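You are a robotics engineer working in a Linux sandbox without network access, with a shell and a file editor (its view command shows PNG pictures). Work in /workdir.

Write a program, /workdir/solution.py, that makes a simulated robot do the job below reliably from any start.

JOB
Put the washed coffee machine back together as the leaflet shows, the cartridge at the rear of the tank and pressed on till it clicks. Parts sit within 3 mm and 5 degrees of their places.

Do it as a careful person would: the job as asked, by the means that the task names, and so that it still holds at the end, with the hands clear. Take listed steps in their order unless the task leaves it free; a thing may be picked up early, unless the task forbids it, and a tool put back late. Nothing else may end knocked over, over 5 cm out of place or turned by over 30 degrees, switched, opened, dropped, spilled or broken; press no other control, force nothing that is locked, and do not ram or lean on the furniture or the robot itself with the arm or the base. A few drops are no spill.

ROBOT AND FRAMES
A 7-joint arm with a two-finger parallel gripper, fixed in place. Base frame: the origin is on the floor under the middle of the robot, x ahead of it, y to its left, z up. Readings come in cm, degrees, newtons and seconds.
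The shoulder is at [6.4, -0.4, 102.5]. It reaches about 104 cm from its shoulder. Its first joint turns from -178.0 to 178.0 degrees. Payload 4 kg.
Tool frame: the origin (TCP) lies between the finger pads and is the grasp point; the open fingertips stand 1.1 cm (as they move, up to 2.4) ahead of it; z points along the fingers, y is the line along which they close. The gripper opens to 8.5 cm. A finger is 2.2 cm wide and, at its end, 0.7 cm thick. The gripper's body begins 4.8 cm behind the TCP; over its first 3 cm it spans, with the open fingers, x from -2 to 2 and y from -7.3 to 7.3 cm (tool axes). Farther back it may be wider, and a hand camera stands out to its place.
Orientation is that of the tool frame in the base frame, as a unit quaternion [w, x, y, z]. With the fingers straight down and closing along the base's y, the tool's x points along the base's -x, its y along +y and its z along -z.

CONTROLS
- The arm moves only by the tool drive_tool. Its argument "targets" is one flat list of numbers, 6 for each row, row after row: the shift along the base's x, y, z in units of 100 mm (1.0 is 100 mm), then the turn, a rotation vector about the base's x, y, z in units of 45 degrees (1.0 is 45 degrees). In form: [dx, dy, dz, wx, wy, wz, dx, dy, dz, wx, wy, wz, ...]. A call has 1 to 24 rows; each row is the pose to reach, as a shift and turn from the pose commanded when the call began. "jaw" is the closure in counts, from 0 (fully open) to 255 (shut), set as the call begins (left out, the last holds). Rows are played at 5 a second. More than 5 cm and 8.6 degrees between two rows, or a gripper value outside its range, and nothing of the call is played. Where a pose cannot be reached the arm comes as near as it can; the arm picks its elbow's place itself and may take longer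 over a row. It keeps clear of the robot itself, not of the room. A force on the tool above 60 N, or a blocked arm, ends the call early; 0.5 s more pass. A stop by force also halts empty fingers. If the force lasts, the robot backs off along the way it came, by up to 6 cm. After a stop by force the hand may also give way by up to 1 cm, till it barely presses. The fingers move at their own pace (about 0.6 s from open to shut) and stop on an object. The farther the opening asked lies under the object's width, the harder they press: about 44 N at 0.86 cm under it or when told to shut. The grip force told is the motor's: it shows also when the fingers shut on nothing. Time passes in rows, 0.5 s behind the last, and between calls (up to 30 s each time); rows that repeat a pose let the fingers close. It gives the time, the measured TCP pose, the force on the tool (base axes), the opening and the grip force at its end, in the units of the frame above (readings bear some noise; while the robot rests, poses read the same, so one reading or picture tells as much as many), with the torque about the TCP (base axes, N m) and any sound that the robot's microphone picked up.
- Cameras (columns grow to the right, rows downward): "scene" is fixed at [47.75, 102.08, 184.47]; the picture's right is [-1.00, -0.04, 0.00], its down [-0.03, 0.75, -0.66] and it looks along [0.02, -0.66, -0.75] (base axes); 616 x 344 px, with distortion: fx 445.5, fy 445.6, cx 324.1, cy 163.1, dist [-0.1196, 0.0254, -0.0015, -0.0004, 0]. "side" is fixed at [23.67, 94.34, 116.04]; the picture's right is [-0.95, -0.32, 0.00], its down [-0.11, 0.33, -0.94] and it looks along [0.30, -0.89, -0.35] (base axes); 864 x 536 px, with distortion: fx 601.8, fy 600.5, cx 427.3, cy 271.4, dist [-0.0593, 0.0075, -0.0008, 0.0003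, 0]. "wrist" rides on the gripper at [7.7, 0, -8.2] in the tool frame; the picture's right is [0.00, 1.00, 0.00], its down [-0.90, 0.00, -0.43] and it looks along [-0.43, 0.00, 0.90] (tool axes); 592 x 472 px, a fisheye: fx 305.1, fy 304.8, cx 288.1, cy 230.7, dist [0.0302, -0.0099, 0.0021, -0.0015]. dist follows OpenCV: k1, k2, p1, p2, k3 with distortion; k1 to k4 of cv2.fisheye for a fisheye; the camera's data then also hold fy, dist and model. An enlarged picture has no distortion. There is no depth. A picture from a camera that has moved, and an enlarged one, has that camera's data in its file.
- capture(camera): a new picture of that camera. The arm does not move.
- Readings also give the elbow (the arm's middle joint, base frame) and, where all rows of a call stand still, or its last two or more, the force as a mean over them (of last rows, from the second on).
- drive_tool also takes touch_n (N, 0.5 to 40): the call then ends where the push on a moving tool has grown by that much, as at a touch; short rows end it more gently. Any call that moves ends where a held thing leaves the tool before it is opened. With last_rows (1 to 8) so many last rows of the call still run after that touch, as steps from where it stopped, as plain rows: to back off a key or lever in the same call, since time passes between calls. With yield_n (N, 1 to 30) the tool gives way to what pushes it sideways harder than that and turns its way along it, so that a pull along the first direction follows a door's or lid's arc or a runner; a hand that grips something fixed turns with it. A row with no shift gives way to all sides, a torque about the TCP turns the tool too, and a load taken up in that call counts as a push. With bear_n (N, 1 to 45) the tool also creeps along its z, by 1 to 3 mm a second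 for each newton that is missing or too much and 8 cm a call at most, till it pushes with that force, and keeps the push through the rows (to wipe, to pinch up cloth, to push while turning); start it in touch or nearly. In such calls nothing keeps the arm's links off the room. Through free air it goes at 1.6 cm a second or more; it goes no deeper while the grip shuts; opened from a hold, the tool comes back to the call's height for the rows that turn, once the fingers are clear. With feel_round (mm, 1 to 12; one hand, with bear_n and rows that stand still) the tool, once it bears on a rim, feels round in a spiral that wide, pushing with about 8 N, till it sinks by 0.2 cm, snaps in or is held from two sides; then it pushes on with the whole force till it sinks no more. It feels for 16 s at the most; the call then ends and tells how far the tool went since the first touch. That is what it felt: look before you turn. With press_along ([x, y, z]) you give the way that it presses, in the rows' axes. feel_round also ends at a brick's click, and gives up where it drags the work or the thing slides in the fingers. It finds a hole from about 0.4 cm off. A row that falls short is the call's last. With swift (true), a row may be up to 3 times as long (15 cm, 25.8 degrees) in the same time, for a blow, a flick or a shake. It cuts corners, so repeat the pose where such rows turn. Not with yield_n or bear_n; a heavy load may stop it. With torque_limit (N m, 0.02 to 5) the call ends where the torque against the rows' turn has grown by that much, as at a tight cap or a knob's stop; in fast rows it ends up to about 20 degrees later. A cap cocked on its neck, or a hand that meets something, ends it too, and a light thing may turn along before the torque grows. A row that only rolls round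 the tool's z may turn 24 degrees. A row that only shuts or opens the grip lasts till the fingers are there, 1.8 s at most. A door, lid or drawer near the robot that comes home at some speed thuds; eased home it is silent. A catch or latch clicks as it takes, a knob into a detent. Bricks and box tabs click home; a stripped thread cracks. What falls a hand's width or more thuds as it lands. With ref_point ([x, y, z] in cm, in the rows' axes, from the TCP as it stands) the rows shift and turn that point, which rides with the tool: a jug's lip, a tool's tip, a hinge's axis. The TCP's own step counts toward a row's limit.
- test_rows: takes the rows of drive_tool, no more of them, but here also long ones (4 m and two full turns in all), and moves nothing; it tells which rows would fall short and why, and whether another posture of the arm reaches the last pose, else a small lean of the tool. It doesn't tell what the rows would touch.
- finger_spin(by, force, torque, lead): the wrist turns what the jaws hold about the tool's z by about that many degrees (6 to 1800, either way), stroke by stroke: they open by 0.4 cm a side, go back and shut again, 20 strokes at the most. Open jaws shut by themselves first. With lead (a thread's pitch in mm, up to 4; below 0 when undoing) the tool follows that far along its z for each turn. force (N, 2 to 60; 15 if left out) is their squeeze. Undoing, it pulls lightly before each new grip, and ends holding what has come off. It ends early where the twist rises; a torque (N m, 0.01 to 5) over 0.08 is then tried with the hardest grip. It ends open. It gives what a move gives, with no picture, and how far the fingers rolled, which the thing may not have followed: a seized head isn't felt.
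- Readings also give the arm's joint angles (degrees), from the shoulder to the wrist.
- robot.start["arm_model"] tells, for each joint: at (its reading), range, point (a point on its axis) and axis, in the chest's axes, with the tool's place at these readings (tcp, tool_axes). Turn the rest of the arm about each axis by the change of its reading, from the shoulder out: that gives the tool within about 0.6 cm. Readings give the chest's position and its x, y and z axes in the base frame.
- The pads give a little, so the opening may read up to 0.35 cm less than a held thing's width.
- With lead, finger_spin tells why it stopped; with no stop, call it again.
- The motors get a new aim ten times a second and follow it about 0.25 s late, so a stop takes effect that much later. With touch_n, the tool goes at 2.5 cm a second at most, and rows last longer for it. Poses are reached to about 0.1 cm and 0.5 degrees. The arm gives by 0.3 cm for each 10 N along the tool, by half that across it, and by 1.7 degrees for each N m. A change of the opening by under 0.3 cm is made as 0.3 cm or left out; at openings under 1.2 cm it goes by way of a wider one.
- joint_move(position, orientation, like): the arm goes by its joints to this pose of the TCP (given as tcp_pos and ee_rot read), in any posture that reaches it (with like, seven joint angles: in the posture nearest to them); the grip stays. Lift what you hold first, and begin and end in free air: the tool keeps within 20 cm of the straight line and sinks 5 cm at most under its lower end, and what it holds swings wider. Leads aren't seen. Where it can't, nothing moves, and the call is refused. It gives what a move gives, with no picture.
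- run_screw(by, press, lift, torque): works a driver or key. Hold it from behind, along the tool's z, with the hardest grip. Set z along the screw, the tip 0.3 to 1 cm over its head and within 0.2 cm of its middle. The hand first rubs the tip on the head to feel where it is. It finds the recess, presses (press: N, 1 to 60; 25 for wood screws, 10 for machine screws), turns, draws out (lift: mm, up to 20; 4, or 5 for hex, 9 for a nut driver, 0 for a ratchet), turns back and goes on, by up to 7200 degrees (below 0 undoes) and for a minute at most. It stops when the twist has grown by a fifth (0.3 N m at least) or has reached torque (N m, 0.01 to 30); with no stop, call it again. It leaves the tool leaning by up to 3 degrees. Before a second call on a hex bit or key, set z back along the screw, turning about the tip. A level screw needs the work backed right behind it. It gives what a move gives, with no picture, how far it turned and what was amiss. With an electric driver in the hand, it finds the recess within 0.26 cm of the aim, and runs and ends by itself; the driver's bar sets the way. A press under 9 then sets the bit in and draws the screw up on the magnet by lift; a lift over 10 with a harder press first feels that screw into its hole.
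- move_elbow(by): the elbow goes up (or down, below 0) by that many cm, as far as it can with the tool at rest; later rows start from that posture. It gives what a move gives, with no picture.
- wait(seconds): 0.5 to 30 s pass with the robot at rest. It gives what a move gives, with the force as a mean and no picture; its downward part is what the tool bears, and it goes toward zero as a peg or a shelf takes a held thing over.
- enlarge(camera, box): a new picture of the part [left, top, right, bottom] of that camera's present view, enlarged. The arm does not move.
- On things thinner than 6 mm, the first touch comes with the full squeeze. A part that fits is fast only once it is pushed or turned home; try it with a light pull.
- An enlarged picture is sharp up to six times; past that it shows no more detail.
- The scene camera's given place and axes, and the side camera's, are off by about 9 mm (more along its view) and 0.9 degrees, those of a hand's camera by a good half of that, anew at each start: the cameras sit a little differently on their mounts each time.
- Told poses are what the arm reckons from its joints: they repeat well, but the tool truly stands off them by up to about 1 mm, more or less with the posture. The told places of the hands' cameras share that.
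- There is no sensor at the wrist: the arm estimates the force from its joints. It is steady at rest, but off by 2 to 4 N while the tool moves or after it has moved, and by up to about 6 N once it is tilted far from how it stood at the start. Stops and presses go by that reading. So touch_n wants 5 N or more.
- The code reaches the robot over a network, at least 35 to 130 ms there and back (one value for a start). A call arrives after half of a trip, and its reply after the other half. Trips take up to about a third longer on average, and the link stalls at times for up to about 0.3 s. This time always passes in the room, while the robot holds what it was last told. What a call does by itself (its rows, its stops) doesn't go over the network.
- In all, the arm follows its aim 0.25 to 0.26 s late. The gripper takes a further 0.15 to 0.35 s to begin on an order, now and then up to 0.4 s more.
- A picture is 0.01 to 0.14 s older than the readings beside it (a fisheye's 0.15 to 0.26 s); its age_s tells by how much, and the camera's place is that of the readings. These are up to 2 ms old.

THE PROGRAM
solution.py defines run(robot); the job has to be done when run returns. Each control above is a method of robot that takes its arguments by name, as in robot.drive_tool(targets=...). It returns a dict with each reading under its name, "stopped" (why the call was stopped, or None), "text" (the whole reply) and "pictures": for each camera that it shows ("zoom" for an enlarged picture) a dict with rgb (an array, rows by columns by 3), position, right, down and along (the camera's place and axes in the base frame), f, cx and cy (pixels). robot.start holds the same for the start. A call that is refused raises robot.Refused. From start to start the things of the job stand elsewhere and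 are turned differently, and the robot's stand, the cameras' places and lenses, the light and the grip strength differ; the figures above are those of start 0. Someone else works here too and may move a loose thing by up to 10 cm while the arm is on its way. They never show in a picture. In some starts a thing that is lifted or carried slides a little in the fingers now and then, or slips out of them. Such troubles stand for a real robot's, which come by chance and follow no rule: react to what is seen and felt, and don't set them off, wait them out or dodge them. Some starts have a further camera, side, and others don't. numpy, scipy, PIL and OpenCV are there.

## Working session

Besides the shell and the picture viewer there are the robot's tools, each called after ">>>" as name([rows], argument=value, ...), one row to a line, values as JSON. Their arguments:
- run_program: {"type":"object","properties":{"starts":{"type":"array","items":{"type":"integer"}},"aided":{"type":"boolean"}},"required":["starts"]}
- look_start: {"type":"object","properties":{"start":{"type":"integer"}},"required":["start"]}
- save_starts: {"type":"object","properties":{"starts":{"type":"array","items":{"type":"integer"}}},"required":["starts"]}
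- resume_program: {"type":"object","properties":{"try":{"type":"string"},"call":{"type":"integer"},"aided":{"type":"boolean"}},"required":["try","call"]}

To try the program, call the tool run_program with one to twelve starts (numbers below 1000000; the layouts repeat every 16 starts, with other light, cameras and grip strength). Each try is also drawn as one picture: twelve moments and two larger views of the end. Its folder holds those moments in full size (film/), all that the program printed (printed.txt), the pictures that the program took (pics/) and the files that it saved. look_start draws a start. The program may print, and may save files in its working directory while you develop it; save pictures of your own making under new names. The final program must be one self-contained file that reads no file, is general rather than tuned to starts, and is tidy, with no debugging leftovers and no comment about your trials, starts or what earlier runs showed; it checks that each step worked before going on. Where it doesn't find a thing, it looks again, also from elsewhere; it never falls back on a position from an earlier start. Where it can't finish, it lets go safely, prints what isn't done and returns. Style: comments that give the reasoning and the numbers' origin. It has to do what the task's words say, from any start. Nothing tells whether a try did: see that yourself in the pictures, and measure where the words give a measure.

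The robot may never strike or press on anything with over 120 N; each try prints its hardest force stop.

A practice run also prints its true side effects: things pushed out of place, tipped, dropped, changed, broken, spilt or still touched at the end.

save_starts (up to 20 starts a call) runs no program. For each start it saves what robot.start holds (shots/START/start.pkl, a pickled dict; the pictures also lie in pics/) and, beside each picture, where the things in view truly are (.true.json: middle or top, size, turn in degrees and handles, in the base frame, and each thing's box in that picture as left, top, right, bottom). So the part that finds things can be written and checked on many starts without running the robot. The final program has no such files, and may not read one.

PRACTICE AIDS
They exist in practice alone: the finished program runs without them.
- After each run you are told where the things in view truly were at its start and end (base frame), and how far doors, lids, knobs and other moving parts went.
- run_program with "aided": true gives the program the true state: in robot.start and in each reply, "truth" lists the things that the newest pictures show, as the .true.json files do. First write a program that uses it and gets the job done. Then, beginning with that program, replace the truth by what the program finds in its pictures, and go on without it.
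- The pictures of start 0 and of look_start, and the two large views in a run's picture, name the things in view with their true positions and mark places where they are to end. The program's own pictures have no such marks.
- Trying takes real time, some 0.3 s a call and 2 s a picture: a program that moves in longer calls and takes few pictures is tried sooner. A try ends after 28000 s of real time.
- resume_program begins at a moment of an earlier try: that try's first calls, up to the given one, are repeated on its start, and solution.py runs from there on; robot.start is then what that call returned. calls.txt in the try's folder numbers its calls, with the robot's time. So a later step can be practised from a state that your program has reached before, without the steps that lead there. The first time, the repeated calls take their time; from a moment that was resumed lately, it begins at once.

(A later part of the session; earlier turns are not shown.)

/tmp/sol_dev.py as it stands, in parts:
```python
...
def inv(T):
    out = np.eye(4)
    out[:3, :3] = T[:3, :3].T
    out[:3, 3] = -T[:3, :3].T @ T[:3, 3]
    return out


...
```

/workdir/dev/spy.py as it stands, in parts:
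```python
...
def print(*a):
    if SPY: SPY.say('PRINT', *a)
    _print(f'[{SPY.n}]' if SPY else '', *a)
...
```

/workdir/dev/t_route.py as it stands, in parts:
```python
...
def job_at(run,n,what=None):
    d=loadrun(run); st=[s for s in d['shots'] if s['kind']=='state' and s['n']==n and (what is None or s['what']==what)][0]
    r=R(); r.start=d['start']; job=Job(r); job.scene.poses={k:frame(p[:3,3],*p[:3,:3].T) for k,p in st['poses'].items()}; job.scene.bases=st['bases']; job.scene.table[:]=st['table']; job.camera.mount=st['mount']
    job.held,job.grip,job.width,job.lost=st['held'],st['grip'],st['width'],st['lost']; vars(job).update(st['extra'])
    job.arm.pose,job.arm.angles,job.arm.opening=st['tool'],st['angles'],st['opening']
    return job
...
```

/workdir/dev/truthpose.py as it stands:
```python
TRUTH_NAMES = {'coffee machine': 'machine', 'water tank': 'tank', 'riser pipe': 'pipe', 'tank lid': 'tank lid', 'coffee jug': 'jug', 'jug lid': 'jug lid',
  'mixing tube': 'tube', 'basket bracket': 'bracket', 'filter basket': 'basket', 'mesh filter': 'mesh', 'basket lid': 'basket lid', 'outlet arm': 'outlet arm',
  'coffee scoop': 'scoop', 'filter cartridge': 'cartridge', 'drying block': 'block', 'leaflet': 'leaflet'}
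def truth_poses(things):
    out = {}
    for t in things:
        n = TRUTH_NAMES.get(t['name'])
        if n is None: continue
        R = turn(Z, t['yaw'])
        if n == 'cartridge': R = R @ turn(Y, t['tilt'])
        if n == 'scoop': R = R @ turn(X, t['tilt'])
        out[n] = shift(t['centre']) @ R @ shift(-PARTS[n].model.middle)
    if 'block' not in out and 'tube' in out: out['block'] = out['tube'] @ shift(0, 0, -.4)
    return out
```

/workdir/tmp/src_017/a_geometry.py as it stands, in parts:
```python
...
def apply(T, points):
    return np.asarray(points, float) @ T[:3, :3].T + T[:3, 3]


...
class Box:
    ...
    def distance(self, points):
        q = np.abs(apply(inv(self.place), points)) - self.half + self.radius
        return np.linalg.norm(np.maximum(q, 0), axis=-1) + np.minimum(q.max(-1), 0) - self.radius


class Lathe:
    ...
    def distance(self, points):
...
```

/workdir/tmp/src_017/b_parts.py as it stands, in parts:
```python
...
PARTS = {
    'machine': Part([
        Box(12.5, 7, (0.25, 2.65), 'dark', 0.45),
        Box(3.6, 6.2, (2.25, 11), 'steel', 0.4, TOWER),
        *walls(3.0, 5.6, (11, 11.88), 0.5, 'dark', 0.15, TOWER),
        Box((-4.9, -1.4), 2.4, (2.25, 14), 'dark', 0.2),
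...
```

```bash
cd /workdir; for s in 1000 1001 1002 1003 1005 1007 1008 1011; do echo "== $s"; grep -v HEARD runs/021_start$s/printed.txt | uniq -f1 | tail -7 | cut -c1-170; done; cat dev/t_why2.py; cat dev/t_route.py | head -30
```

```text
== 1000
[244] DROP tank lid h 20 went 19 z 2.5 tilt 0 
[244] Trying again: the tank lid has slipped out of the fingers.
[249] Trying again: no grip gets the tank lid to its place.
[249] Stopping: trying again is of no use.
[250] Not done: tank lid, jug, jug lid, tube, bracket, basket, mesh, basket lid, scoop, outlet arm.
[252] OFF: tank lid [-19.9   23.23 -19.17] yaw -72 tilt 0; jug [16.98 -1.84 -2.63] yaw -20 tilt 0; jug lid [30.76 -5.16 -9.9 ] yaw 0 tilt 0; tube [-23.84 -10.93  -4.2 ] y
[252] calls 252 time 490.1 cpu 52
== 1001
[283] Trying again: the jug has slipped out of the fingers.
[376] DROP tube h 25 went 0 z 25.6 tilt 0 
[376] Trying again: the tube has slipped out of the fingers.
[422] Stopping: the tube is nowhere to be seen.
[423] Not done: tube, bracket, basket, mesh, basket lid, scoop, outlet arm.
[425] OFF: jug [-3.39 -1.22 -0.03] yaw -142 tilt 0; tube [-15.64  -3.91  16.8 ] yaw 0 tilt 0; bracket [  9.23 -18.74 -13.99] yaw -11 tilt 0; basket [ 22.42 -23.01 -13.27]
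[425] calls 425 time 778.5 cpu 98
== 1002
[215] DROP pipe h 26 went 9 z 0.6 tilt 90 
[215] Trying again: the pipe has slipped out of the fingers.
[272] Trying again: no grip gets the pipe to its place.
[272] Stopping: trying again is of no use.
[273] Not done: pipe, tank lid, jug, jug lid, tube, bracket, basket, mesh, basket lid, scoop, outlet arm.
[275] OFF: pipe [-0.06  1.5  -0.2 ] yaw 0 tilt 157; tank lid [-29.02  11.5  -20.47] yaw 6 tilt 0; jug [19.3   5.12 -2.63] yaw -80 tilt 0; jug lid [34.21  8.87 -9.9 ] yaw 
[275] calls 275 time 596.5 cpu 251
== 1003
[56] DROP tank h 20 went 24 z 3.1 tilt 90 
[56] Trying again: the tank has slipped out of the fingers.
[69] Trying again: the ends of the tank can't be told apart.
[132] Stopping: trying again is of no use.
[133] Not done: tank, cartridge, pipe, tank lid, jug, jug lid, tube, bracket, basket, mesh, basket lid, scoop, outlet arm.
[135] OFF: tank [-20.59 -12.74 -12.9 ] yaw -81 tilt 90; cartridge [-36.47 -16.98 -14.4 ] yaw 0 tilt 90; pipe [-23.52 -21.59 -11.  ] yaw 0 tilt 0; tank lid [-25.92   3.69 
[135] calls 135 time 198.0 cpu 31
== 1005
[243] DROP jug h 13 went 14 z 3.6 tilt 90 
[243] Trying again: the jug has slipped out of the fingers.
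[247] Trying again: no grip gets the jug to its place.
[247] Stopping: trying again is of no use.
[248] Not done: jug, jug lid, tube, bracket, basket, mesh, basket lid, scoop, outlet arm.
[250] OFF: jug [20.63  8.18 -3.03] yaw -62 tilt 90; jug lid [38.73 10.16 -9.9 ] yaw 0 tilt 0; tube [-27.1  -17.39  -4.2 ] yaw 0 tilt 0; bracket [  9.86 -14.68 -13.99] yaw
[250] calls 250 time 499.3 cpu 72
== 1007
[237] DROP pipe h 17 went 0 z 5.8 tilt 0 
[237] Trying again: the pipe has slipped out of the fingers.
[247] Trying again: no grip gets the pipe to its place.
[247] Stopping: trying again is of no use.
[248] Not done: pipe, tank lid, jug, jug lid, tube, bracket, basket, mesh, basket lid, scoop, outlet arm.
[250] OFF: pipe [-12.52  12.54 -11.4 ] yaw 0 tilt 0; tank lid [  0.12  33.16 -20.47] yaw -39 tilt 0; jug [-14.47 -38.04  -2.63] yaw -66 tilt 0; jug lid [ -8.69 -57.67  -9
[250] calls 250 time 560.3 cpu 442
== 1008
[194] DROP pipe h 24 went 0 z 5.8 tilt 0 
[194] Trying again: the pipe has slipped out of the fingers.
[240] Trying again: no grip gets the pipe to its place.
[240] Stopping: trying again is of no use.
[241] Not done: pipe, tank lid, jug, jug lid, tube, bracket, basket, mesh, basket lid, scoop, outlet arm.
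[243] OFF: pipe [ -6.65  -5.76 -11.4 ] yaw 0 tilt 0; tank lid [-29.37  -2.9  -20.47] yaw 77 tilt 0; jug [13.84 10.98 -2.63] yaw 11 tilt 0; jug lid [38.22 12.23 -9.9 ] yaw
[243] calls 243 time 485.2 cpu 189
== 1011
[287] Trying again: the tank lid has slipped out of the fingers.
[338] DROP jug h 7 went 0 z 6.6 tilt 0 
[338] Trying again: the jug has slipped out of the fingers.
[385] Stopping: the jug is nowhere to be seen.
[386] Not done: jug, jug lid, tube, bracket, basket, mesh, basket lid, scoop, outlet arm.
[388] OFF: pipe [ 0.06 -0.05  0.  ] yaw 0 tilt 180; jug [ 0.19  0.15 -0.03] yaw 1 tilt 0; jug lid [32.29  1.15 -9.9 ] yaw 0 tilt 0; tube [-31.29 -23.25  -4.2 ] yaw 0 tilt
[388] calls 388 time 705.7 cpu 99
from t_route import *
run,n,name=sys.argv[1],int(sys.argv[2]),sys.argv[3]
job=job_at(run,n,'take'); arm,scene=job.arm,job.scene
print(scene.table, scene.poses[name], job.lost, {k:p[:3,3].round(1) for k,p in scene.poses.items()})
pl=Planner(arm,scene,name); pl.gap,pl.rolls=GAP,[0]
st=pl.present()
order=np.argsort(st.cost[0]+pl.costs)[:400:20]
for g in order:
    T=st.tool(0,g); b=arm_balls(arm,T[None],hands([opened(pl.widths[g])]))
    gaps={k:gaps_to(PARTS[k].model,p,b,3).min().round(2) for k,p in scene.poses.items() if k!=name}
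    print(g,st.cost[0,g].round(1),T[:3,3].round(1),T[:3,2].round(2),{k:v for k,v in gaps.items() if v<2},(b[...,2]-b[...,3]).min().round(2))
from show import *
from h_job import *
class R: pass
def job_at(run,n,what=None):
    d=loadrun(run); st=[s for s in d['shots'] if s['kind']=='state' and s['n']==n and (what is None or s['what']==what)][0]
    r=R(); r.start=d['start']; job=Job(r); job.scene.poses={k:frame(p[:3,3],*p[:3,:3].T) for k,p in st['poses'].items()}; job.scene.bases=st['bases']; job.scene.table[:]=st['table']; job.camera.mount=st['mount']
    job.held,job.grip,job.width,job.lost=st['held'],st['grip'],st['width'],st['lost']; vars(job).update(st['extra'])
    job.arm.pose,job.arm.angles,job.arm.opening=st['tool'],st['angles'],st['opening']
    return job
if __name__=='__main__':
    job=job_at('015_start1',113); arm,scene=job.arm,job.scene
    pl=Planner(arm,scene,'cartridge',(job.grip,job.width)); station,pose,tool,_,_=pl.next_step(job.seat('cartridge'))
    goal=shift(0,0,1.2)@tool; print(goal, arm.posture(goal), arm.posture(arm.pose))
    balls=job.balls()
    lowest=[np.min(placed(p,balls)@[0,0,1,-1]) for p in (arm.pose,goal)]
    for height in scene.height+np.arange(14.5,52,6):
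        up,down=(arm.rise(p,height-low) for p,low in zip((arm.pose,goal),lowest))
        angles=np.linspace(arm.angles_for(up[-1],arm.angles[4]),arm.angles_for(down[-1],arm.posture(goal)[3]),41); over=arm.forward(angles)
        print(height,[scene.clearance(arm_balls(arm,l,balls)).min().round(2) for l in (up,over,down)], down[-1][:3,3], over[:,2,3].min())
        if height<90: print(scene.clearance(arm_balls(arm,down,balls)), down[:,:3,3])
```

```bash
cd /workdir; W=200 ./lg 021_start1007 237 247 'fit |view' | head -30; echo; W=200 ./lg 021_start1008 194 240 'fit |view|\. ' | head -30; echo;  W=200 ./lg 021_start1002 240 272 'fit |view' | head -70
```

```text
[ 237 512.7] PRINT DROP pipe h 17 went 0 z 5.8 tilt 0 
[ 237 512.7] <! travel Trouble('the pipe has slipped out of the fingers')
[ 237 512.7] <! put Trouble('the pipe has slipped out of the fingers')
[ 237 512.7] PRINT Trying again: the pipe has slipped out of the fingers.
[ 237 512.7] > travel
[ 238 515.4] . joint 0 [ 53.2 26.81 108.28] F [-0.2 -1. -0.3] w 0.0 q [30 24 0 71 0 74 1] 
[ 239 518.0] . drive 5 {'jaw': 0} [ 53.2 26.81 108.28] F [-0.17 -1.01 -0.42] w 8.48 q [30 24 0 71 0 74 1] 
[ 240 518.8] . drive 1 {'touch_n': 12.0} [ 53.31 26.74 108.28] F [-0.9 -1.2 0.1] w 8.48 q [29 24 0 71 0 74 1] 
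[ 241 518.8] > find_in_holder pipe
[ 241 518.8] < find_in_holder False (0.1s)
[ 241 518.8] > find pipe
[ 241 518.8] < find False (0.1s)
[ 241 518.8] > travel
[ 242 520.1] . joint 0 [ 53.2 26.8 108.41] F [-0.4 -0.7 0.1] w 8.48 q [30 24 0 71 0 74 1] 
[ 243 520.9] . drive 1 {'touch_n': 12.0} [ 53.26 26.74 108.42] F [-0.2 -0.6 0.5] w 8.48 q [29 24 0 70 0 75 1] 
[ 244 520.9] > travel
[ 245 524.0] . joint 0 [ 38.61 35.33 102.3 ] F [-0.7 -1.1 2. ] w 8.48 q [67 20 -2 98 41 64 5] 
[ 246 524.8] . drive 1 {'touch_n': 12.0} [ 38.6 35.34 102.31] F [-0.8 -0.7 1.5] w 8.48 q [67 20 -2 98 41 64 5] 
[ 247 524.8] > find_in_holder pipe
[ 247 524.8] < find_in_holder False (0.3s)
[ 247 524.8] > find pipe
[ 247 524.8] < find True pipe: d[ -5.07 -19.85 -5.27] yaw 0.0 tilt 90.0/0 (0.4s)
[ 247 524.8] > take pipe
[ 247 524.8] > next_step
[ 247 524.8] <! next_step Trouble('no grip gets the pipe to its place')
[ 247 524.8] <! take Trouble('no grip gets the pipe to its place')
[ 247 524.8] PRINT Trying again: no grip gets the pipe to its place.
[ 247 524.8] > take pipe
[ 247 524.8] > next_step
[ 247 524.8] <! next_step Trouble('no grip gets the pipe to its place')

[ 194 390.9] PRINT DROP pipe h 24 went 0 z 5.8 tilt 0 
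[ 194 390.9] <! travel Trouble('the pipe has slipped out of the fingers')
[ 194 390.9] <! put Trouble('the pipe has slipped out of the fingers')
[ 194 390.9] PRINT Trying again: the pipe has slipped out of the fingers.
[ 194 390.9] > travel
[ 198 399.0] > find_in_holder pipe
[ 198 399.0] < find_in_holder False (0.3s)
[ 198 399.0] > find pipe
[ 198 399.0] < find False (0.2s)
[ 198 399.0] > travel
[ 201 401.2] > travel
[ 204 405.3] > find_in_holder pipe
[ 204 405.3] < find_in_holder False (0.4s)
[ 204 405.3] > find pipe
[ 204 405.3] < find False (0.6s)
[ 204 405.3] > travel
[ 207 410.5] > travel
[ 210 413.4] > travel
[ 213 416.2] > travel
[ 216 419.2] > travel
[ 219 422.1] > travel
[ 222 426.0] > find pipe
[ 222 426.0] < find False (2.3s)
[ 222 426.0] > travel
[ 225 432.3] > travel
[ 228 435.8] > travel
[ 231 439.4] > travel
[ 234 443.4] > travel
[ 237 446.4] > travel
[ 240 449.8] > find pipe

[ 240 505.5] . drive 3 [ 59.46 -0.28 108.26] F [3.9 4. 0.7] w 1.17 q [-35 48 -1 87 -77 101 -44] 
[ 240 505.5] > lower pipe
[ 241 510.9] . drive 24 {'touch_n': 7.0} [ 59.37 -0.3 102.5 ] F [3.3 2.6 0.4] w 1.17 q [-35 54 -1 89 -76 99 -36] 
[ 242 514.6] . drive 19 {'touch_n': 7.0} [59.45 -0.22 99.39] F [4.7 4. 2.3] w 1.17 q [-35 58 -1 88 -76 99 -34] TOUCH@15
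[ 243 521.5] . drive 8 {'bear_n': 9, 'press_along': [0, 0, -1], 'feel_round': 4} [58.96 -0.26 98.85] F [3.89 3.35 7.99] w 0.0 q [-35 58 -1 89 -75 99 -32] stopped in row 8: the held thing left the tool
[ 243 521.5] <! lower Trouble('the pipe has slipped out of the fingers')
[ 243 521.5] <! put Trouble('the pipe has slipped out of the fingers')
[ 243 521.5] PRINT Trying again: the pipe has slipped out of the fingers.
[ 243 521.5] > travel
[ 244 522.6] . drive 2 [ 58.97 -0.25 101.78] F [ 4.3 2.6 -0.4] w 0.0 q [-35 54 -2 89 -75 99 -36] 
[ 245 527.1] . joint 0 [ 53.69 0.89 108.49] F [ 0.9 0.7 -0.8] w 0.0 q [-2 14 -3 84 -1 70 10] 
[ 246 529.5] . drive 5 {'jaw': 0} [ 53.68 0.88 108.47] F [ 0.87 0.69 -0.84] w 8.51 q [-2 14 -3 84 -1 70 10] 
[ 247 530.3] . drive 1 {'touch_n': 12.0} [ 53.68 0.88 108.47] F [ 0.9 0.8 -0.8] w 8.51 q [-2 14 -3 84 -1 70 10] 
[ 248 530.3] > find_in_holder pipe
[ 248 530.3] < find_in_holder False (0.1s)
[ 248 530.3] > find pipe
[ 248 530.3] < find False (0.2s)
[ 248 530.3] > travel
[ 249 531.7] . joint 0 [ 53.68 0.89 108.59] F [ 0.4 1.5 -1.2] w 8.51 q [-2 14 -3 84 -1 70 10] 
[ 250 532.5] . drive 1 {'touch_n': 12.0} [ 53.67 0.87 108.7 ] F [ 0.4 1.9 -2. ] w 8.51 q [-2 14 -3 84 -1 70 10] 
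[ 251 532.5] > travel
[ 252 536.3] . joint 0 [ 45.95 16.12 102.91] F [ 0.2 0.8 -0.9] w 8.51 q [ 44 16 -2 101 37 68 11] 
[ 253 537.9] . drive 1 {'touch_n': 12.0} [ 45.83 16.27 103.04] F [ 1. 0.4 -1.8] w 8.51 q [ 44 16 -2 101 37 68 11] 
[ 254 537.9] > find_in_holder pipe
[ 254 537.9] < find_in_holder False (0.2s)
[ 254 537.9] > find pipe
[ 254 537.9] < find False (0.8s)
[ 254 537.9] > travel
[ 255 542.6] . joint 0 [ 49.22 37.95 118.64] F [ 0.2 0.2 -0.3] w 8.51 q [ 42 32 -2 39 4 99 -13] 
[ 256 543.5] . drive 1 {'touch_n': 12.0} [ 49.1 37.86 118.63] F [ 0.6 0.7 -0.9] w 8.51 q [ 42 31 -2 40 4 98 -12] 
[ 257 543.5] > travel
[ 258 545.8] . joint 0 [ 48.49 17.91 118.62] F [-0.4 0.9 -0.7] w 8.51 q [ 27 12 3 68 2 89 -14] 
[ 259 546.7] . drive 1 {'touch_n': 12.0} [ 48.49 17.88 118.65] F [ 0.4 0.9 -0.4] w 8.51 q [ 27 12 3 68 2 89 -14] 
[ 260 546.7] > travel
[ 261 549.0] . joint 0 [ 48.59 -2.07 118.62] F [ 0.5 1.6 -0.4] w 8.51 q [ 0 7 3 74 1 87 -8] 
[ 262 549.8] . drive 1 {'touch_n': 12.0} [ 48.6 -2.04 118.62] F [ 0.4 1.7 -0.5] w 8.51 q [ 1 7 3 74 1 87 -8] 
[ 263 549.8] > travel
[ 264 552.6] . joint 0 [ 48.68 -24.04 118.63] F [0.6 0.9 0.3] w 8.51 q [-32 17 0 61 -4 91 22] 
[ 265 553.4] . drive 1 {'touch_n': 12.0} [ 48.68 -24.01 118.64] F [0.6 0.7 0.3] w 8.51 q [-32 17 0 61 -4 91 22] 
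[ 266 553.4] > travel
[ 267 556.0] . joint 0 [ 41. -46.1 116.95] F [ 0.1 1.4 -0.7] w 8.51 q [-61 28 2 50 -19 90 51] 
[ 268 556.9] . drive 1 {'touch_n': 12.0} [ 41.13 -45.97 116.96] F [0.7 1.3 0. ] w 8.51 q [-61 28 2 50 -19 90 51] 
[ 269 556.9] > travel
[ 270 560.2] . joint 0 [ 52.12 -6.92 124.66] F [0.7 2.2 0.8] w 8.51 q [-14 -7 -1 90 -8 56 4] 
[ 271 561.0] . drive 1 {'touch_n': 12.0} [ 52.21 -7.07 124.67] F [-0.3 1.3 -0.5] w 8.51 q [-14 -7 -1 90 -8 56 4] 
[ 272 561.0] > find pipe
[ 272 561.0] < find True pipe: d[ 42.34 8.78 -16.28] yaw 0.0 tilt 90.0/157 (2.2s)
[ 272 561.0] > take pipe
[ 272 561.0] > next_step
[ 272 561.0] <! next_step Trouble('no grip gets the pipe to its place')
[ 272 561.0] <! take Trouble('no grip gets the pipe to its place')
[ 272 561.0] PRINT Trying again: no grip gets the pipe to its place.
[ 272 561.0] > take pipe
[ 272 561.0] > next_step
[ 272 561.0] <! next_step Trouble('no grip gets the pipe to its place')
[ 272 561.0] <! take Trouble('no grip gets the pipe to its place')
[ 272 561.0] PRINT Trying again: no grip gets the pipe to its place.
[ 272 561.0] > take pipe
[ 272 561.0] > next_step
[ 272 561.0] <! next_step Trouble('no grip gets the pipe to its place')
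[ 272 561.0] <! take Trouble('no grip gets the pipe to its place')
[ 272 561.0] PRINT Trying again: no grip gets the pipe to its place.
[ 272 561.0] > take pipe
[ 272 561.0] > next_step
[ 272 561.0] <! next_step Trouble('no grip gets the pipe to its place')
[ 272 561.0] <! take Trouble('no grip gets the pipe to its place')
[ 272 561.0] PRINT Trying again: no grip gets the pipe to its place.
[ 272 561.0] > take pipe
[ 272 561.0] > next_step
[ 272 561.0] <! next_step Trouble('no grip gets the pipe to its place')
```

```bash
cd /workdir; W=200 ./lg 021_start1011 336 352 'view' | head -50;  echo; W=200 ./lg 021_start1001 283 335 'view|fit |\. ' | head -50
```

```text
[ 336 639.2] . drive 5 {'jaw': 74} [72.79 26.19 89.59] F [ 0.16 -1.36 0.54] w 6.07 q [ 26 52 0 55 14 58 -44] 
[ 338 639.2] PRINT DROP jug h 7 went 0 z 6.6 tilt 0 
[ 338 639.2] <! travel Trouble('the jug has slipped out of the fingers')
[ 338 639.2] <! put Trouble('the jug has slipped out of the fingers')
[ 338 639.2] PRINT Trying again: the jug has slipped out of the fingers.
[ 338 639.2] > travel
[ 339 640.5] . drive 3 [72.77 26.18 93.68] F [ 0. -1.1 -0.6] w 6.07 q [ 26 50 0 51 14 63 -43] 
[ 340 643.6] . joint 0 [ 63.85 25.16 109.05] F [ 0.6 -0.2 1.6] w 6.07 q [27 32 -1 57 8 73 2] 
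[ 341 645.5] . drive 5 {'jaw': 0} [ 63.86 25.16 109.03] F [ 0.58 -0.12 1.65] w 8.47 q [27 32 -1 57 8 73 2] 
[ 342 646.3] . drive 1 {'touch_n': 12.0} [ 63.83 25.22 108.91] F [ 1.1 -0.1 0.9] w 8.47 q [27 33 -1 57 8 74 2] 
[ 343 646.3] > find_in_holder jug
[ 343 646.3] fit jug sup 0.64 n 258 moved [ 0.04 0.13 -0.39] [ 0.39 1.71 -2.95]
[ 343 646.3] fit jug sup 0.75 n 276 moved [0.22 0.21 0.02] [0.63 1.21 1.23]
[ 343 646.3] < find_in_holder False (0.0s)
[ 343 646.3] > find jug
[ 343 646.3] fit jug sup 0.33 n 222 moved [ 0.08 0.48 -0. ] [-0. 0. -0.99]
[ 343 646.3] fit jug sup 0.34 n 222 moved [ 0.12 0.12 -0. ] [-0. -0. -0.38]
[ 343 646.3] fit jug sup 0.60 n 245 moved [-0.26 0.17 0. ] [ 0. 0. -1.12]
[ 343 646.3] fit jug sup 0.59 n 247 moved [-0. -0.03 0. ] [ 0. 0. -0.74]
[ 343 646.3] fit jug sup 0.35 n 106 moved [ 0.02 -0.14 -0. ] [-0. -0. 2.32]
[ 343 646.3] fit jug sup 0.34 n 106 moved [ 0.01 -0.01 -0. ] [-0. -0. 0.07]
[ 343 646.3] fit jug sup 0.30 n 119 moved [ 0.12 -0.54 0. ] [-0. 0. -0.47]
[ 343 646.3] fit jug sup 0.26 n 138 moved [-0.2 0.06 0. ] [-0. -0. -5.8]
[ 343 646.3] fit jug sup 0.32 n 120 moved [ 0.63 -0.46 -0. ] [-0. 0. -4.82]
[ 343 646.3] fit jug sup 0.22 n 134 moved [-0.37 0.38 0. ] [ 0. -0. -5.19]
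[ 343 646.3] fit jug sup 0.26 n 114 moved [-0.85 0.33 0. ] [0. 0. 0.33]
[ 343 646.3] fit jug sup 0.30 n 113 moved [-0.27 0.11 -0. ] [ 0. -0. -0.81]
[ 343 646.3] fit jug sup 0.29 n 173 moved [-0.44 0.7 -0. ] [-0. 0. -4.75]
[ 343 646.3] fit jug sup 0.29 n 190 moved [-0.3 -1.56 -0. ] [ 0. 0. -5.07]
[ 343 646.3] fit jug sup 0.24 n 221 moved [-0.4 0.55 -0. ] [-0. -0. -1.74]
[ 343 646.3] < find False (0.6s)
[ 343 646.3] > travel
[ 344 648.0] . joint 0 [ 64.05 25. 107.44] F [ 0.3 -0.3 0.6] w 8.47 q [26 33 -1 59 8 72 2] 
[ 345 648.7] . drive 1 {'touch_n': 12.0} [ 64.09 25.11 107.49] F [ 0.1 -0.9 0.6] w 8.47 q [26 32 -1 60 8 71 2] 
[ 346 648.7] > travel
[ 347 651.8] . joint 0 [ 69.32 5.1 102.34] F [-1.6 -1.2 1.1] w 8.47 q [-13 42 -2 59 -35 77 -15] 
[ 348 652.6] . drive 1 {'touch_n': 12.0} [ 69.31 5.21 102.5 ] F [-1.6 -0.9 0.4] w 8.47 q [-12 42 -2 58 -35 78 -15] 
[ 349 652.6] > find_in_holder jug
[ 349 652.6] fit jug sup 0.77 n 506 moved [ 0.04 -0.07 0.06] [-0.29 0.81 1.22]
[ 349 652.6] fit jug sup 0.77 n 500 moved [ 0.04 -0.07 0.07] [-0.3 0.81 1.3 ]
[ 349 652.6] < find_in_holder False (0.1s)
[ 349 652.6] > find jug
[ 349 652.6] fit jug sup 0.43 n 438 moved [ 0.02 -0.58 0. ] [-0. -0. -3.24]
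[ 349 652.6] fit jug sup 0.42 n 439 moved [ 0.08 -0.08 -0. ] [-0. 0. 4.12]
[ 349 652.6] fit jug sup 0.20 n 57 moved [ 1.93 -1.77 0. ] [ 0. 0. -0.71]
[ 349 652.6] fit jug sup 0.04 n 65 moved [-0.16 -0.79 -0. ] [0. 0. 0.28]
[ 349 652.6] fit jug sup 0.43 n 394 moved [-0.24 -1.09 0. ] [-0. -0. 4.99]
[ 349 652.6] fit jug sup 0.35 n 367 moved [-0.04 -0.65 0. ] [0. 0. 7.56]
[ 349 652.6] fit jug sup 0.17 n 107 moved [1.43 1.27 0. ] [-0. 0. -0.25]
[ 349 652.6] fit jug sup 0.28 n 517 moved [0.01 0.79 0. ] [-0. -0. -0.94]

[ 283 545.8] PRINT DROP jug h 16 went 6 z 4.0 tilt 0 
[ 283 545.8] <! travel Trouble('the jug has slipped out of the fingers')
[ 283 545.8] <! put Trouble('the jug has slipped out of the fingers')
[ 283 545.8] PRINT Trying again: the jug has slipped out of the fingers.
[ 283 545.8] > travel
[ 287 555.5] > find_in_holder jug
[ 287 555.5] < find_in_holder False (0.2s)
[ 287 555.5] > find jug
[ 287 555.5] < find True jug: d[ 0.91 -3.68 -0.15] yaw 139.1 tilt 0.0/0 (0.3s)
[ 287 555.5] > take jug
[ 287 555.5] > next_step
[ 287 555.5] > travel
[ 298 572.8] > refit_held
[ 298 572.8] < refit_held 0.7289609774463381 jug: d[ 0.93 -3.51 -0.04] yaw 142.3 tilt 0.6/1 (0.1s)
[ 298 572.8] < take jug: d[ 0.93 -3.51 -0.04] yaw 142.3 tilt 0.6/1; machine: d[ 0.01 -0.01 -0.13] yaw 0.2 tilt 0.0/0 (0.4s)
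[ 298 572.8] > put jug
[ 298 572.8] > next_step
[ 298 572.8] < next_step machine[10 c0.0] grips [ 0.09 -0.01 7.04]a-91w7.2/c0.0 (0.0s)
[ 298 572.8] > travel
[ 307 593.9] > line_up jug
[ 308 593.9] > refit_held
[ 308 593.9] < refit_held 0.6985912229333407 jug: d[ 1.74 -3.2 0.01] yaw 142.2 tilt 0.4/1 (0.1s)
[ 308 593.9] < line_up None jug: d[ 1.74 -3.2 0.01] yaw 142.2 tilt 0.4/1; machine: d[-0.02 -0.06 -0.13] yaw 0.1 tilt 0.0/0 (0.1s)
[ 309 595.3] > lower jug
[ 311 600.0] < lower 0 (0.0s)
[ 311 600.0] > let_go
[ 313 604.1] < put jug: d[ 1.68 -3.19 -2.2 ] yaw 142.1 tilt 0.0/1; machine: d[-0.02 -0.06 -0.13] yaw 0.1 tilt 0.0/0 (7.0s)
[ 313 604.1] > sits jug
[ 314 604.1] > measure jug
[ 314 604.1] > settle jug
[ 314 604.1] < settle 0.6724818349987275 jug: d[ 1.83 -3.16 -0.1 ] yaw 142.0 tilt 0.0/0 (0.2s)
[ 314 604.1] < measure (np.float64(0.6724818349987275), np.True_) jug: d[ 1.83 -3.16 -0.1 ] yaw 142.0 tilt 0.0/0 (0.6s)
[ 314 604.1] > travel
[ 320 614.3] > travel
[ 323 618.0] > travel
[ 327 624.1] > measure jug
[ 327 624.1] > settle jug
[ 327 624.1] < settle 0.6343311708680651 jug: d[ 1.86 -3.08 -0.1 ] yaw 142.5 tilt 0.0/0 (0.5s)
[ 327 624.1] < measure (np.float64(0.6343311708680651), np.True_) jug: d[ 1.86 -3.08 -0.1 ] yaw 142.5 tilt 0.0/0 (1.4s)
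[ 327 624.1] < sits True jug: d[ 1.86 -3.08 -0.1 ] yaw 142.5 tilt 0.0/0 (4.3s)
[ 327 624.1] > take jug lid
[ 327 624.1] > next_step
[ 327 624.1] > travel
```

```bash
cd /workdir; cat dev/show.py; cd dev; python3 - <<'E'
from t_route import *
for run,n,name in (('021_start1007',247,'pipe'),('021_start1008',240,'pipe'),('021_start1002',272,'pipe'),('021_start1001',287,'jug')):
    job=job_at(run,n,'take'); s=job.scene; p=s.poses[name]; m=apply(p,PARTS[name].model.middle)
    print(run, 'table frame', apply(inv(s.table),m).round(1), 'axis', (s.table[:3,:3].T@p[:3,2]).round(2), {k:round(float(PARTS[k].model.distance(apply(inv(q),apply(p,PARTS[name].model.points))).min()),1) for k,q in s.poses.items() if k!=name and np.linalg.norm(q[:3,3]-m)<25})
E
```

```text
"""show.py RUN n1 n2 ... : views (by call number) with the scene as believed just after them"""
from data import *
import argparse
ap=argparse.ArgumentParser(); ap.add_argument('run'); ap.add_argument('n',nargs='+'); ap.add_argument('-c',type=int,default=3); ap.add_argument('-s',type=int,default=500); ap.add_argument('-b',action='store_true'); ap.add_argument('-p',action='store_true')
def loadrun(run):
    run=glob.glob(f'/workdir/runs/{run}*')[0] if not os.path.isdir(f'/workdir/runs/{run}') else f'/workdir/runs/{run}'
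    return pickle.load(open(run+'/shots.pkl','rb'))
def getview(d,n):
    i=[k for k,s in enumerate(d['shots']) if s['kind']=='view' and s['n']==n][0]; s=d['shots'][i]; nx=d['shots'][min(i+1,len(d['shots'])-1)]
    cam=Cam(); cam.table=nx['table']; cam.mount=nx['mount']
    return mkview(dict(s,rgb=cv2.imdecode(s['jpg'],1)),cam),s,nx
def bodies_of(st,tool):
    b=[(PARTS[k].model,p) for k,p in st['poses'].items()]
    if st['held']: b.append((PARTS[st['held']].model,tool@inv(st['grip'])))
    return b
if __name__=='__main__':
    a=ap.parse_args(); d=loadrun(a.run); ns=[]
    for x in a.n:
        if '-' in x: lo,hi=map(int,x.split('-')); ns+=[s['n'] for s in d['shots'] if s['kind']=='view' and lo<=s['n']<=hi]
        else: ns.append(int(x))
    ims=[]
    for n in ns:
        v,s,nx=getview(d,n); st=s if a.b or nx['held']!=s['held'] else nx
        b=[x for x in bodies_of(st,v.tool) if v.nears(x)]
        im=draw(v,[] if a.p else b,size=a.s); cv2.putText(im,str(n),(5,20),0,.6,(255,255,0),2); ims.append(im)
    sheet(ims,min(a.c,len(ims)))
021_start1007 table frame [ -3.5 -20.2   0.6] axis [ 0.99 -0.14  0.  ] {'block': 5.8, 'tube': 15.3, 'bracket': 7.8, 'basket': 14.5, 'scoop': 11.1, 'outlet arm': -0.1, 'tank': 16.6, 'cartridge': 18.8}
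021_start1008 table frame [-14.6  35.3   0.6] axis [ 1. -0.  0.] {}
021_start1002 table frame [-14.1  35.1   0.6] axis [ 1.   -0.01 -0.  ] {}
021_start1001 table frame [26.8 -5.6  4. ] axis [-0. -0.  1.] {'leaflet': 10.0, 'basket': 13.6, 'basket lid': 2.5}
```

```bash
cd /workdir/dev; python3 show.py 021_start1001 287 314 320 323 -c 4 -s 400; cp ../tmp/a.png ../tmp/b.png; python3 show.py 021_start1007 241 244 247 -c 3 -s 450; python3 - <<'E'
from PIL import Image
a=Image.open('/workdir/tmp/b.png'); b=Image.open('/workdir/tmp/a.png'); c=Image.new('RGB',(max(a.width,b.width),a.height+b.height)); c.paste(a,(0,0)); c.paste(b,(0,a.height)); c.save('/workdir/tmp/c.png')
E
```

```text
(no output)
```

View /workdir/tmp/c.png

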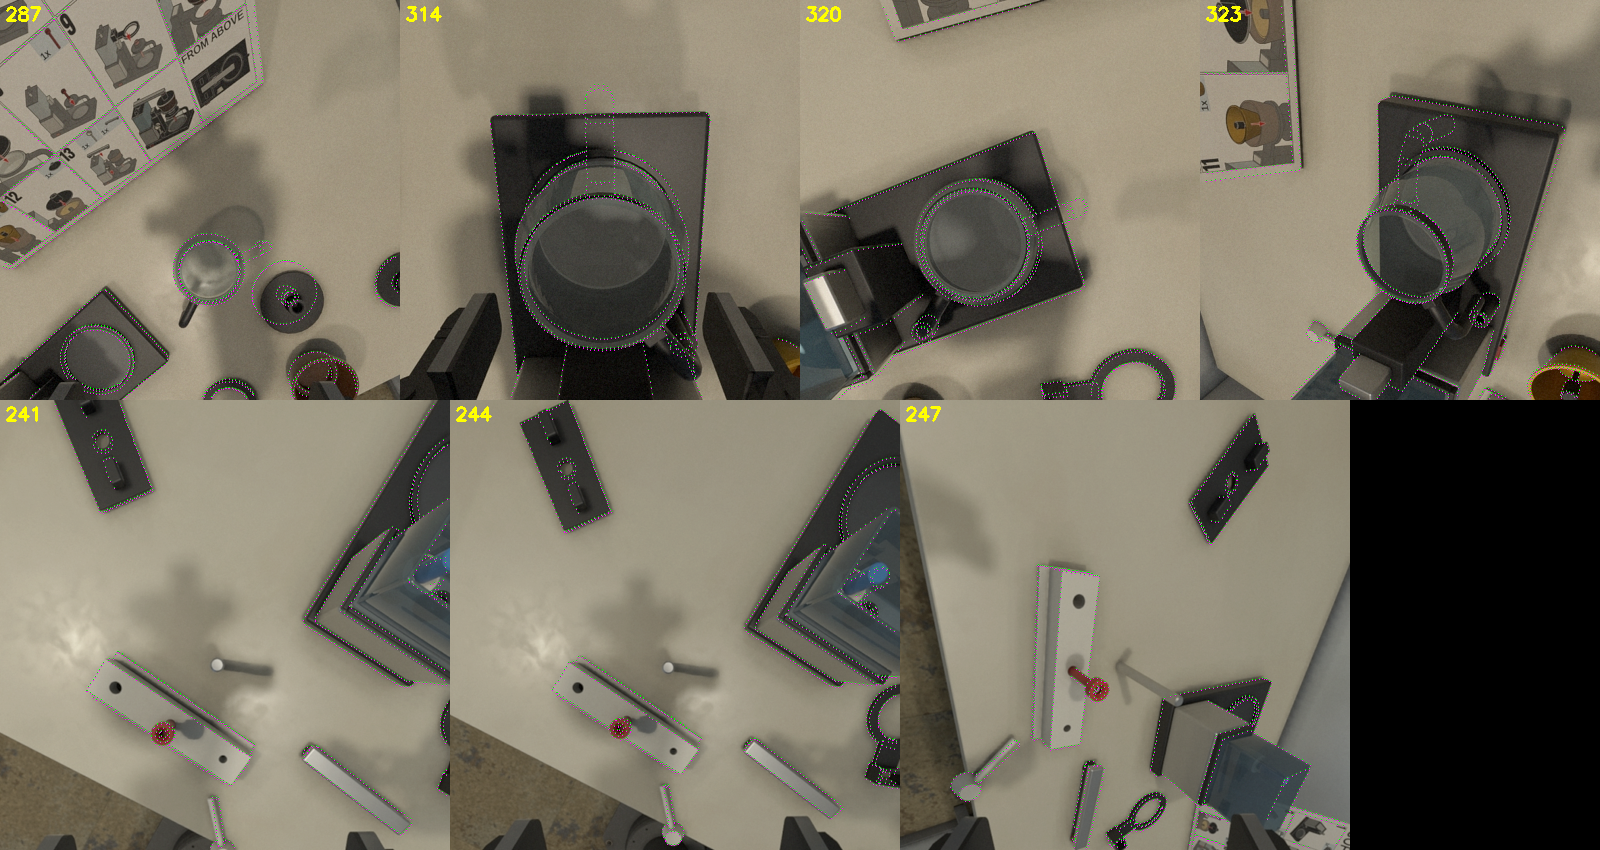

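```bash
cd /workdir/dev; cat t_drop.py; cat data.py | head -50; python3 show.py 021_start1000 245-249 -c 3 -s 450; cp ../tmp/a.png ../tmp/b.png; python3 show.py 021_start1005 244-247 -c 3 -s 450; python3 - <<'E'
from PIL import Image
a=Image.open('/workdir/tmp/b.png'); b=Image.open('/workdir/tmp/a.png'); c=Image.new('RGB',(a.width+b.width,max(a.height,b.height))); c.paste(a,(0,0)); c.paste(b,(a.width,0)); c.save('/workdir/tmp/c.png')
E
```

```text
"""t_drop.py SEED N [parts] : can the planner recover parts dropped at random along their way?"""
from t_plan import *
import pickle
rng=np.random.default_rng(int(sys.argv[1])); names=sys.argv[3].split(',') if len(sys.argv)>3 else ORDER
def scene_at(s,name):
    arm,scene=setup(s)
    for n in ORDER[:ORDER.index(name)]:
        scene.remove(n); scene.poses[n]=scene.poses['machine']@PARTS[n].seat; scene.bases[n]='machine'
    return arm,scene
def sample_drop(name):
    part=PARTS[name]
    while True:
        s=int(rng.integers(16)); arm,scene=scene_at(s,name); seat=scene.poses['machine']@part.seat
        a=apply(scene.remove(name),part.model.middle); b=seat[:3,3]
        for _ in range(20):
            p=a+rng.uniform()*(b-a)+rng.normal(0,4,3); k=int(rng.integers(len(part.rests)))
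            pose=shift(p[0],p[1],scene.height)@turn(Z,rng.uniform(0,360))@part.rests[k]
            pts=apply(pose,part.model.surface(200)[0]); loc=apply(inv(scene.table),pts)
            if np.all(np.abs(loc[:,:2])<TABLE_HALF) and all(m.distance(apply(inv(q),pts)).min()>0 for m,q in scene.bodies()):
                scene.poses[name]=pose; return s,k,arm,scene,seat
if __name__=='__main__':
    for i in range(int(sys.argv[2])):
        name=names[i%len(names)]; s,k,arm,scene,seat=sample_drop(name); part=PARTS[name]
        pts=apply(scene.poses[name],part.model.surface(200)[0])
        near=min((PARTS[n].model.distance(apply(inv(q),pts)).min(),n) for n,q in scene.poses.items() if n!=name)
        r=np.linalg.norm((apply(scene.poses[name],part.model.middle)-arm.shoulder)[:2])
        t=time.time(); pl=Planner(arm,scene,name)
        try: pl.next_step(seat); res=f'ok {pl.total:4.1f} steps {len(pl.path)//2}'
        except Trouble as e:
            res='FAIL'; pickle.dump((s,name,scene.poses[name]),open(f'/workdir/tmp/drop_{sys.argv[1]}_{i}.pkl','wb'))
        print(f'{sys.argv[1]}_{i} L{s} {name:11s} rest {k} r {r:3.0f} near {near[0]:4.1f} {near[1]:10s} {res} {time.time()-t:.0f}s',flush=True)
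import sys,pickle,time,glob,os; sys.path.insert(0,'/workdir/src')
from c_vision import *
from PIL import Image
np.set_printoptions(suppress=True,precision=2,linewidth=200)
class Cam: 
    def __init__(s): s.mount=np.eye(4)
def mkview(v,cam):
    t=v['told']; cam.on_tool=inv(v['tool'])@t; w=View(dict(rgb=v['rgb'],position=t[:3,3],right=t[:3,0],down=t[:3,1],along=t[:3,2],f=v['f'],cx=v['centre'][0],cy=v['centre'][1]),cam,v['tool'],v['opening']); w.kind=v.get('kind'); return w
exec(open('/workdir/dev/truthpose.py').read())
import json
def start_truth(s):
    th={}
    for f in glob.glob(f'/workdir/shots/{s%16}/pics/*.true.json'):
        for t in json.load(open(f))['things']: th[t['name']]=t
    return truth_poses(th.values())
def load(run):
    d=pickle.load(open(f'/workdir/runs/{run}/survey.pkl','rb')); cam=Cam()
    cam.table=d['table']; d['cam']=cam; d['start']=start_truth(int(run.split('start')[1])); d['views']=[mkview(v,cam) for v in d['views']]; return d
def draw(view,bodies,others=(),size=480,gamma=.8):
    im=cv2.resize(((view.rgb/255.)**gamma*255).astype(np.uint8),(size,size),interpolation=cv2.INTER_CUBIC); k=size/view.size[0]
    for b in bodies:
        e=view.edges(b,list(bodies)+list(others))
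        for (u,v) in (view.pixels(apply(b[1],e['points']))+.5)*k-.5:
            if 0<=u<size-1 and 0<=v<size-1: im[int(round(v)),int(round(u))]=(0,255,0); im[min(int(round(v))+1,size-1),int(round(u))]=(255,0,255)
    return im
def sheet(ims,cols=4,out='/workdir/tmp/a.png'):
    ims=list(ims)
    while len(ims)%cols: ims.append(ims[0]*0)
    Image.fromarray(np.vstack([np.hstack(ims[i:i+cols]) for i in range(0,len(ims),cols)])).save(out)
RUNS=sorted(r.split('/')[-2] for r in glob.glob('/workdir/runs/*/survey.pkl') if '009_' not in r)
def level(model,pose): return shift(*apply(pose,model.middle)[:2],pose[2,3])
```

View /workdir/tmp/c.png

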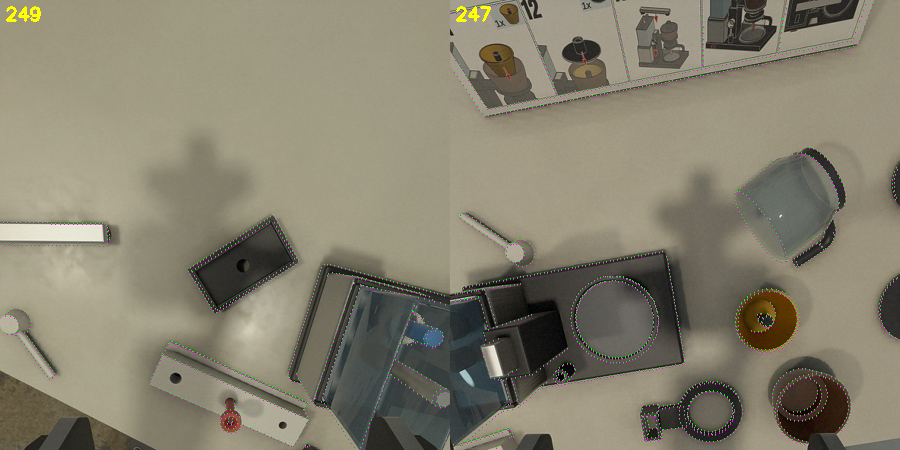

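```bash
cd /workdir; W=230 ./lg 021_start1002 219 243 'fit |view|> ' | tail -32; cat src/a_geometry.py | sed -n 1,75p
```

```text
[ 219 446.7] < find True pipe: d[0.02 0.01 0.12] yaw 0.0 tilt 90.0/90 (0.1s)
[ 219 446.7] < next_step t[4r-2 c1.6] machine[90 c3.5] grips [ 0.35 0. 11.8 ]a90w1.2/c2.0 (18.6s)
[ 220 472.5] . joint 0 [58.14 20.47 91.12] F [1.5 0.3 0.6] w 8.51 q [ 22 38 0 78 1 61 -113] 
[ 221 475.0] . drive 5 {'jaw': 201} [58.15 20.47 91.17] F [1.5 0.28 0.51] w 1.76 q [ 22 38 0 78 1 61 -112] 
[ 223 479.4] . drive 5 {'touch_n': 12.0} [58.26 20.41 82.78] F [0.6 0.9 0.6] w 1.76 q [ 22 44 1 83 1 49 -112] 
[ 225 482.5] . drive 12 {'touch_n': 7.0} [58.44 20.4 79.29] F [ 0.1 1.5 -0.8] w 1.76 q [ 23 48 2 84 0 46 -114] 
[ 227 485.3] . drive 10 {'touch_n': 7.0} [58.64 20.43 76.85] F [ 1. 1.1 -0.8] w 1.76 q [ 22 50 1 84 1 42 -114] 
[ 228 487.4] . drive 5 {'jaw': 255} [58.63 20.43 76.85] F [ 1.09 0.96 -0.76] w 1.17 q [ 22 50 1 85 1 42 -114] 
[ 229 488.8] . drive 4 [58.61 20.41 78.01] F [ 0.1 0.5 -1. ] w 1.17 q [ 22 49 1 84 1 44 -114] 
[ 230 488.8] < refit_held 0.86608917354402 pipe: d[-0.02 -0.08 0.16] yaw 0.0 tilt 89.9/90 (0.0s)
[ 230 488.8] < take pipe: d[-0.02 -0.08 0.16] yaw 0.0 tilt 89.9/90; machine: d[-0.05 -0.03 0.12] yaw 0.2 tilt 0.0/0 (18.9s)
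[ 230 488.8] < next_step machine[90 c3.4] grips [ 0.3 0.01 11.84]a90w1.2/c0.0 (0.1s)
[ 231 491.7] . drive 8 [ 58.66 20.42 102.55] F [ 0.5 0.4 -1.4] w 1.17 q [ 22 34 1 64 1 79 -113] 
[ 232 494.3] . joint 0 [ 58.83 13.95 104.43] F [ 1.7 0. -0.2] w 1.17 q [ 1 45 -1 46 -24 104 -97] 
[ 233 495.6] . drive 2 [ 58.84 13.96 106.56] F [ 1.7 0.7 -1.2] w 1.17 q [ 1 46 -1 42 -25 108 -98] 
[ 234 498.0] . joint 0 [ 58.99 7.19 109.05] F [ 2.6 1.3 -0.6] w 1.17 q [-18 49 -1 52 -52 111 -79] 
[ 235 500.4] . joint 0 [ 58.97 0.16 111.61] F [ 4. 4.2 -0.9] w 1.17 q [-35 44 -1 88 -78 102 -47] 
[ 236 502.6] . drive 3 {'touch_n': 12.0} [ 58.96 0.19 108.11] F [ 3.3 4.5 -0.5] w 1.17 q [-35 48 -1 89 -77 101 -42] 
[ 237 502.6] < refit_held 0.7732172311366119 pipe: d[-0.1 -0.14 -0.09] yaw 0.0 tilt 0.1/180 (0.0s)
[ 237 502.6] < settle 0 tank: d[ 0.06 -0.31 0.12] yaw -0.2 tilt 0.0/0 (0.0s)
[ 237 502.6] < line_up None pipe: d[-0.1 -0.14 -0.09] yaw 0.0 tilt 0.1/180; tank: d[ 0.06 -0.31 0.12] yaw -0.2 tilt 0.0/0 (0.1s)
[ 238 504.1] . drive 3 [ 59.14 -0.19 108.24] F [2.9 4.8 0.6] w 1.17 q [-35 48 -1 88 -77 101 -43] 
[ 239 504.1] < refit_held 0.7386288106923932 pipe: d[-0.1 -0.11 -0.06] yaw 0.0 tilt 0.2/180 (0.0s)
[ 239 504.1] < settle 0 tank: d[ 0.37 -0.42 0.12] yaw -0.4 tilt 0.0/0 (0.0s)
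[ 239 504.1] < line_up None pipe: d[-0.1 -0.11 -0.06] yaw 0.0 tilt 0.2/180; tank: d[ 0.37 -0.42 0.12] yaw -0.4 tilt 0.0/0 (0.1s)
[ 240 505.5] . drive 3 [ 59.46 -0.28 108.26] F [3.9 4. 0.7] w 1.17 q [-35 48 -1 87 -77 101 -44] 
[ 241 510.9] . drive 24 {'touch_n': 7.0} [ 59.37 -0.3 102.5 ] F [3.3 2.6 0.4] w 1.17 q [-35 54 -1 89 -76 99 -36] 
[ 242 514.6] . drive 19 {'touch_n': 7.0} [59.45 -0.22 99.39] F [4.7 4. 2.3] w 1.17 q [-35 58 -1 88 -76 99 -34] TOUCH@15
[ 243 521.5] . drive 8 {'bear_n': 9, 'press_along': [0, 0, -1], 'feel_round': 4} [58.96 -0.26 98.85] F [3.89 3.35 7.99] w 0.0 q [-35 58 -1 89 -75 99 -32] stopped in row 8: the held thing left the tool; the commanded pose is now th
[ 243 521.5] <! lower Trouble('the pipe has slipped out of the fingers')
[ 243 521.5] <! put Trouble('the pipe has slipped out of the fingers')
[ 243 521.5] PRINT Trying again: the pipe has slipped out of the fingers.
import collections
import contextlib
import copy
import functools
import itertools

import numpy as np
import cv2
from numpy.linalg import inv
from scipy.ndimage import gaussian_filter1d
from scipy.spatial import ConvexHull
from scipy.spatial.transform import Rotation, Slerp

# ----------------------------------------------------------------------------------------
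# Poses: 4 x 4 matrices, lengths in cm, angles in degrees.
# ----------------------------------------------------------------------------------------
X, Y, Z = np.eye(3)


def unit(v):
    v = np.asarray(v, float)
    return v / np.maximum(np.linalg.norm(v, axis=-1, keepdims=True), 1e-12)


def wrap(angle):
    return (angle + 180.0) % 360.0 - 180.0


def shift(*v):
    T = np.eye(4)
    T[:3, 3] = v[0] if len(v) == 1 else v
    return T


def turn(axis, angle):
    """Rotation about a unit axis through the origin (Rodrigues' formula)."""
    x, y, z = axis
    K = np.array([[0, -z, y], [z, 0, -x], [-y, x, 0]], float)
    a = np.radians(angle)
    T = np.eye(4)
    T[:3, :3] += np.sin(a) * K + (1 - np.cos(a)) * K @ K
    return T


def twist(v):
    """The pose given by a shift (first three numbers) and a rotation vector (last three)."""
    angle = np.linalg.norm(v[3:])
    T = turn(np.asarray(v[3:]) / angle, angle) if angle > 1e-12 else np.eye(4)
    T[:3, 3] = v[:3]
    return T


def rotvec(T):
    return Rotation.from_matrix(T[:3, :3]).as_rotvec(degrees=True)


def frame(origin, x, y, z):
    T = shift(origin)
    T[:3, :3] = Rotation.from_matrix(np.column_stack([x, y, z])).as_matrix()
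    return T


def apply(T, points):
    return np.asarray(points, float) @ T[:3, :3].T + T[:3, 3]


def heading(v):
    return np.degrees(np.arctan2(v[1], v[0]))


def angle_between(a, b):
    return np.degrees(np.arccos(np.clip(np.sum(unit(a) * unit(b), -1), -1, 1)))


# ----------------------------------------------------------------------------------------
```

```bash
cd /workdir; W=230 ./lg 021_start1002 237 239 'view|\. ' | head -40; cd dev; python3 show.py 021_start1002 237 239 -c 2 -s 520
```

```text
[ 237 502.6] > refit_held
[ 237 502.6] fit pipe sup 0.77 n 160 moved [-0.01 0.02 -0.01] [0.04 0.01 0.01]
[ 237 502.6] fit pipe sup 0.76 n 159 moved [-0.01 0.02 -0.02] [-0.29 0.09 0.06]
[ 237 502.6] < refit_held 0.7732172311366119 pipe: d[-0.1 -0.14 -0.09] yaw 0.0 tilt 0.1/180 (0.0s)
[ 237 502.6] > refit machine
[ 237 502.6] < refit 0.3550566073048526 machine: d[ 0.09 -0.34 0.12] yaw 0.1 tilt 0.0/0 (0.0s)
[ 237 502.6] > settle tank
[ 237 502.6] < settle 0 tank: d[ 0.06 -0.31 0.12] yaw -0.2 tilt 0.0/0 (0.0s)
[ 237 502.6] < line_up None pipe: d[-0.1 -0.14 -0.09] yaw 0.0 tilt 0.1/180; tank: d[ 0.06 -0.31 0.12] yaw -0.2 tilt 0.0/0 (0.1s)
[ 238 504.1] > line_up pipe
[ 239 504.1] > refit_held
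[ 239 504.1] < refit_held 0.7386288106923932 pipe: d[-0.1 -0.11 -0.06] yaw 0.0 tilt 0.2/180 (0.0s)
[ 239 504.1] > refit machine
[ 239 504.1] < refit 0.34902059664946394 machine: d[ 0.38 -0.45 0.12] yaw -0.0 tilt 0.0/0 (0.0s)
[ 239 504.1] > settle tank
[ 239 504.1] < settle 0 tank: d[ 0.37 -0.42 0.12] yaw -0.4 tilt 0.0/0 (0.0s)
[ 239 504.1] < line_up None pipe: d[-0.1 -0.11 -0.06] yaw 0.0 tilt 0.2/180; tank: d[ 0.37 -0.42 0.12] yaw -0.4 tilt 0.0/0 (0.1s)
```

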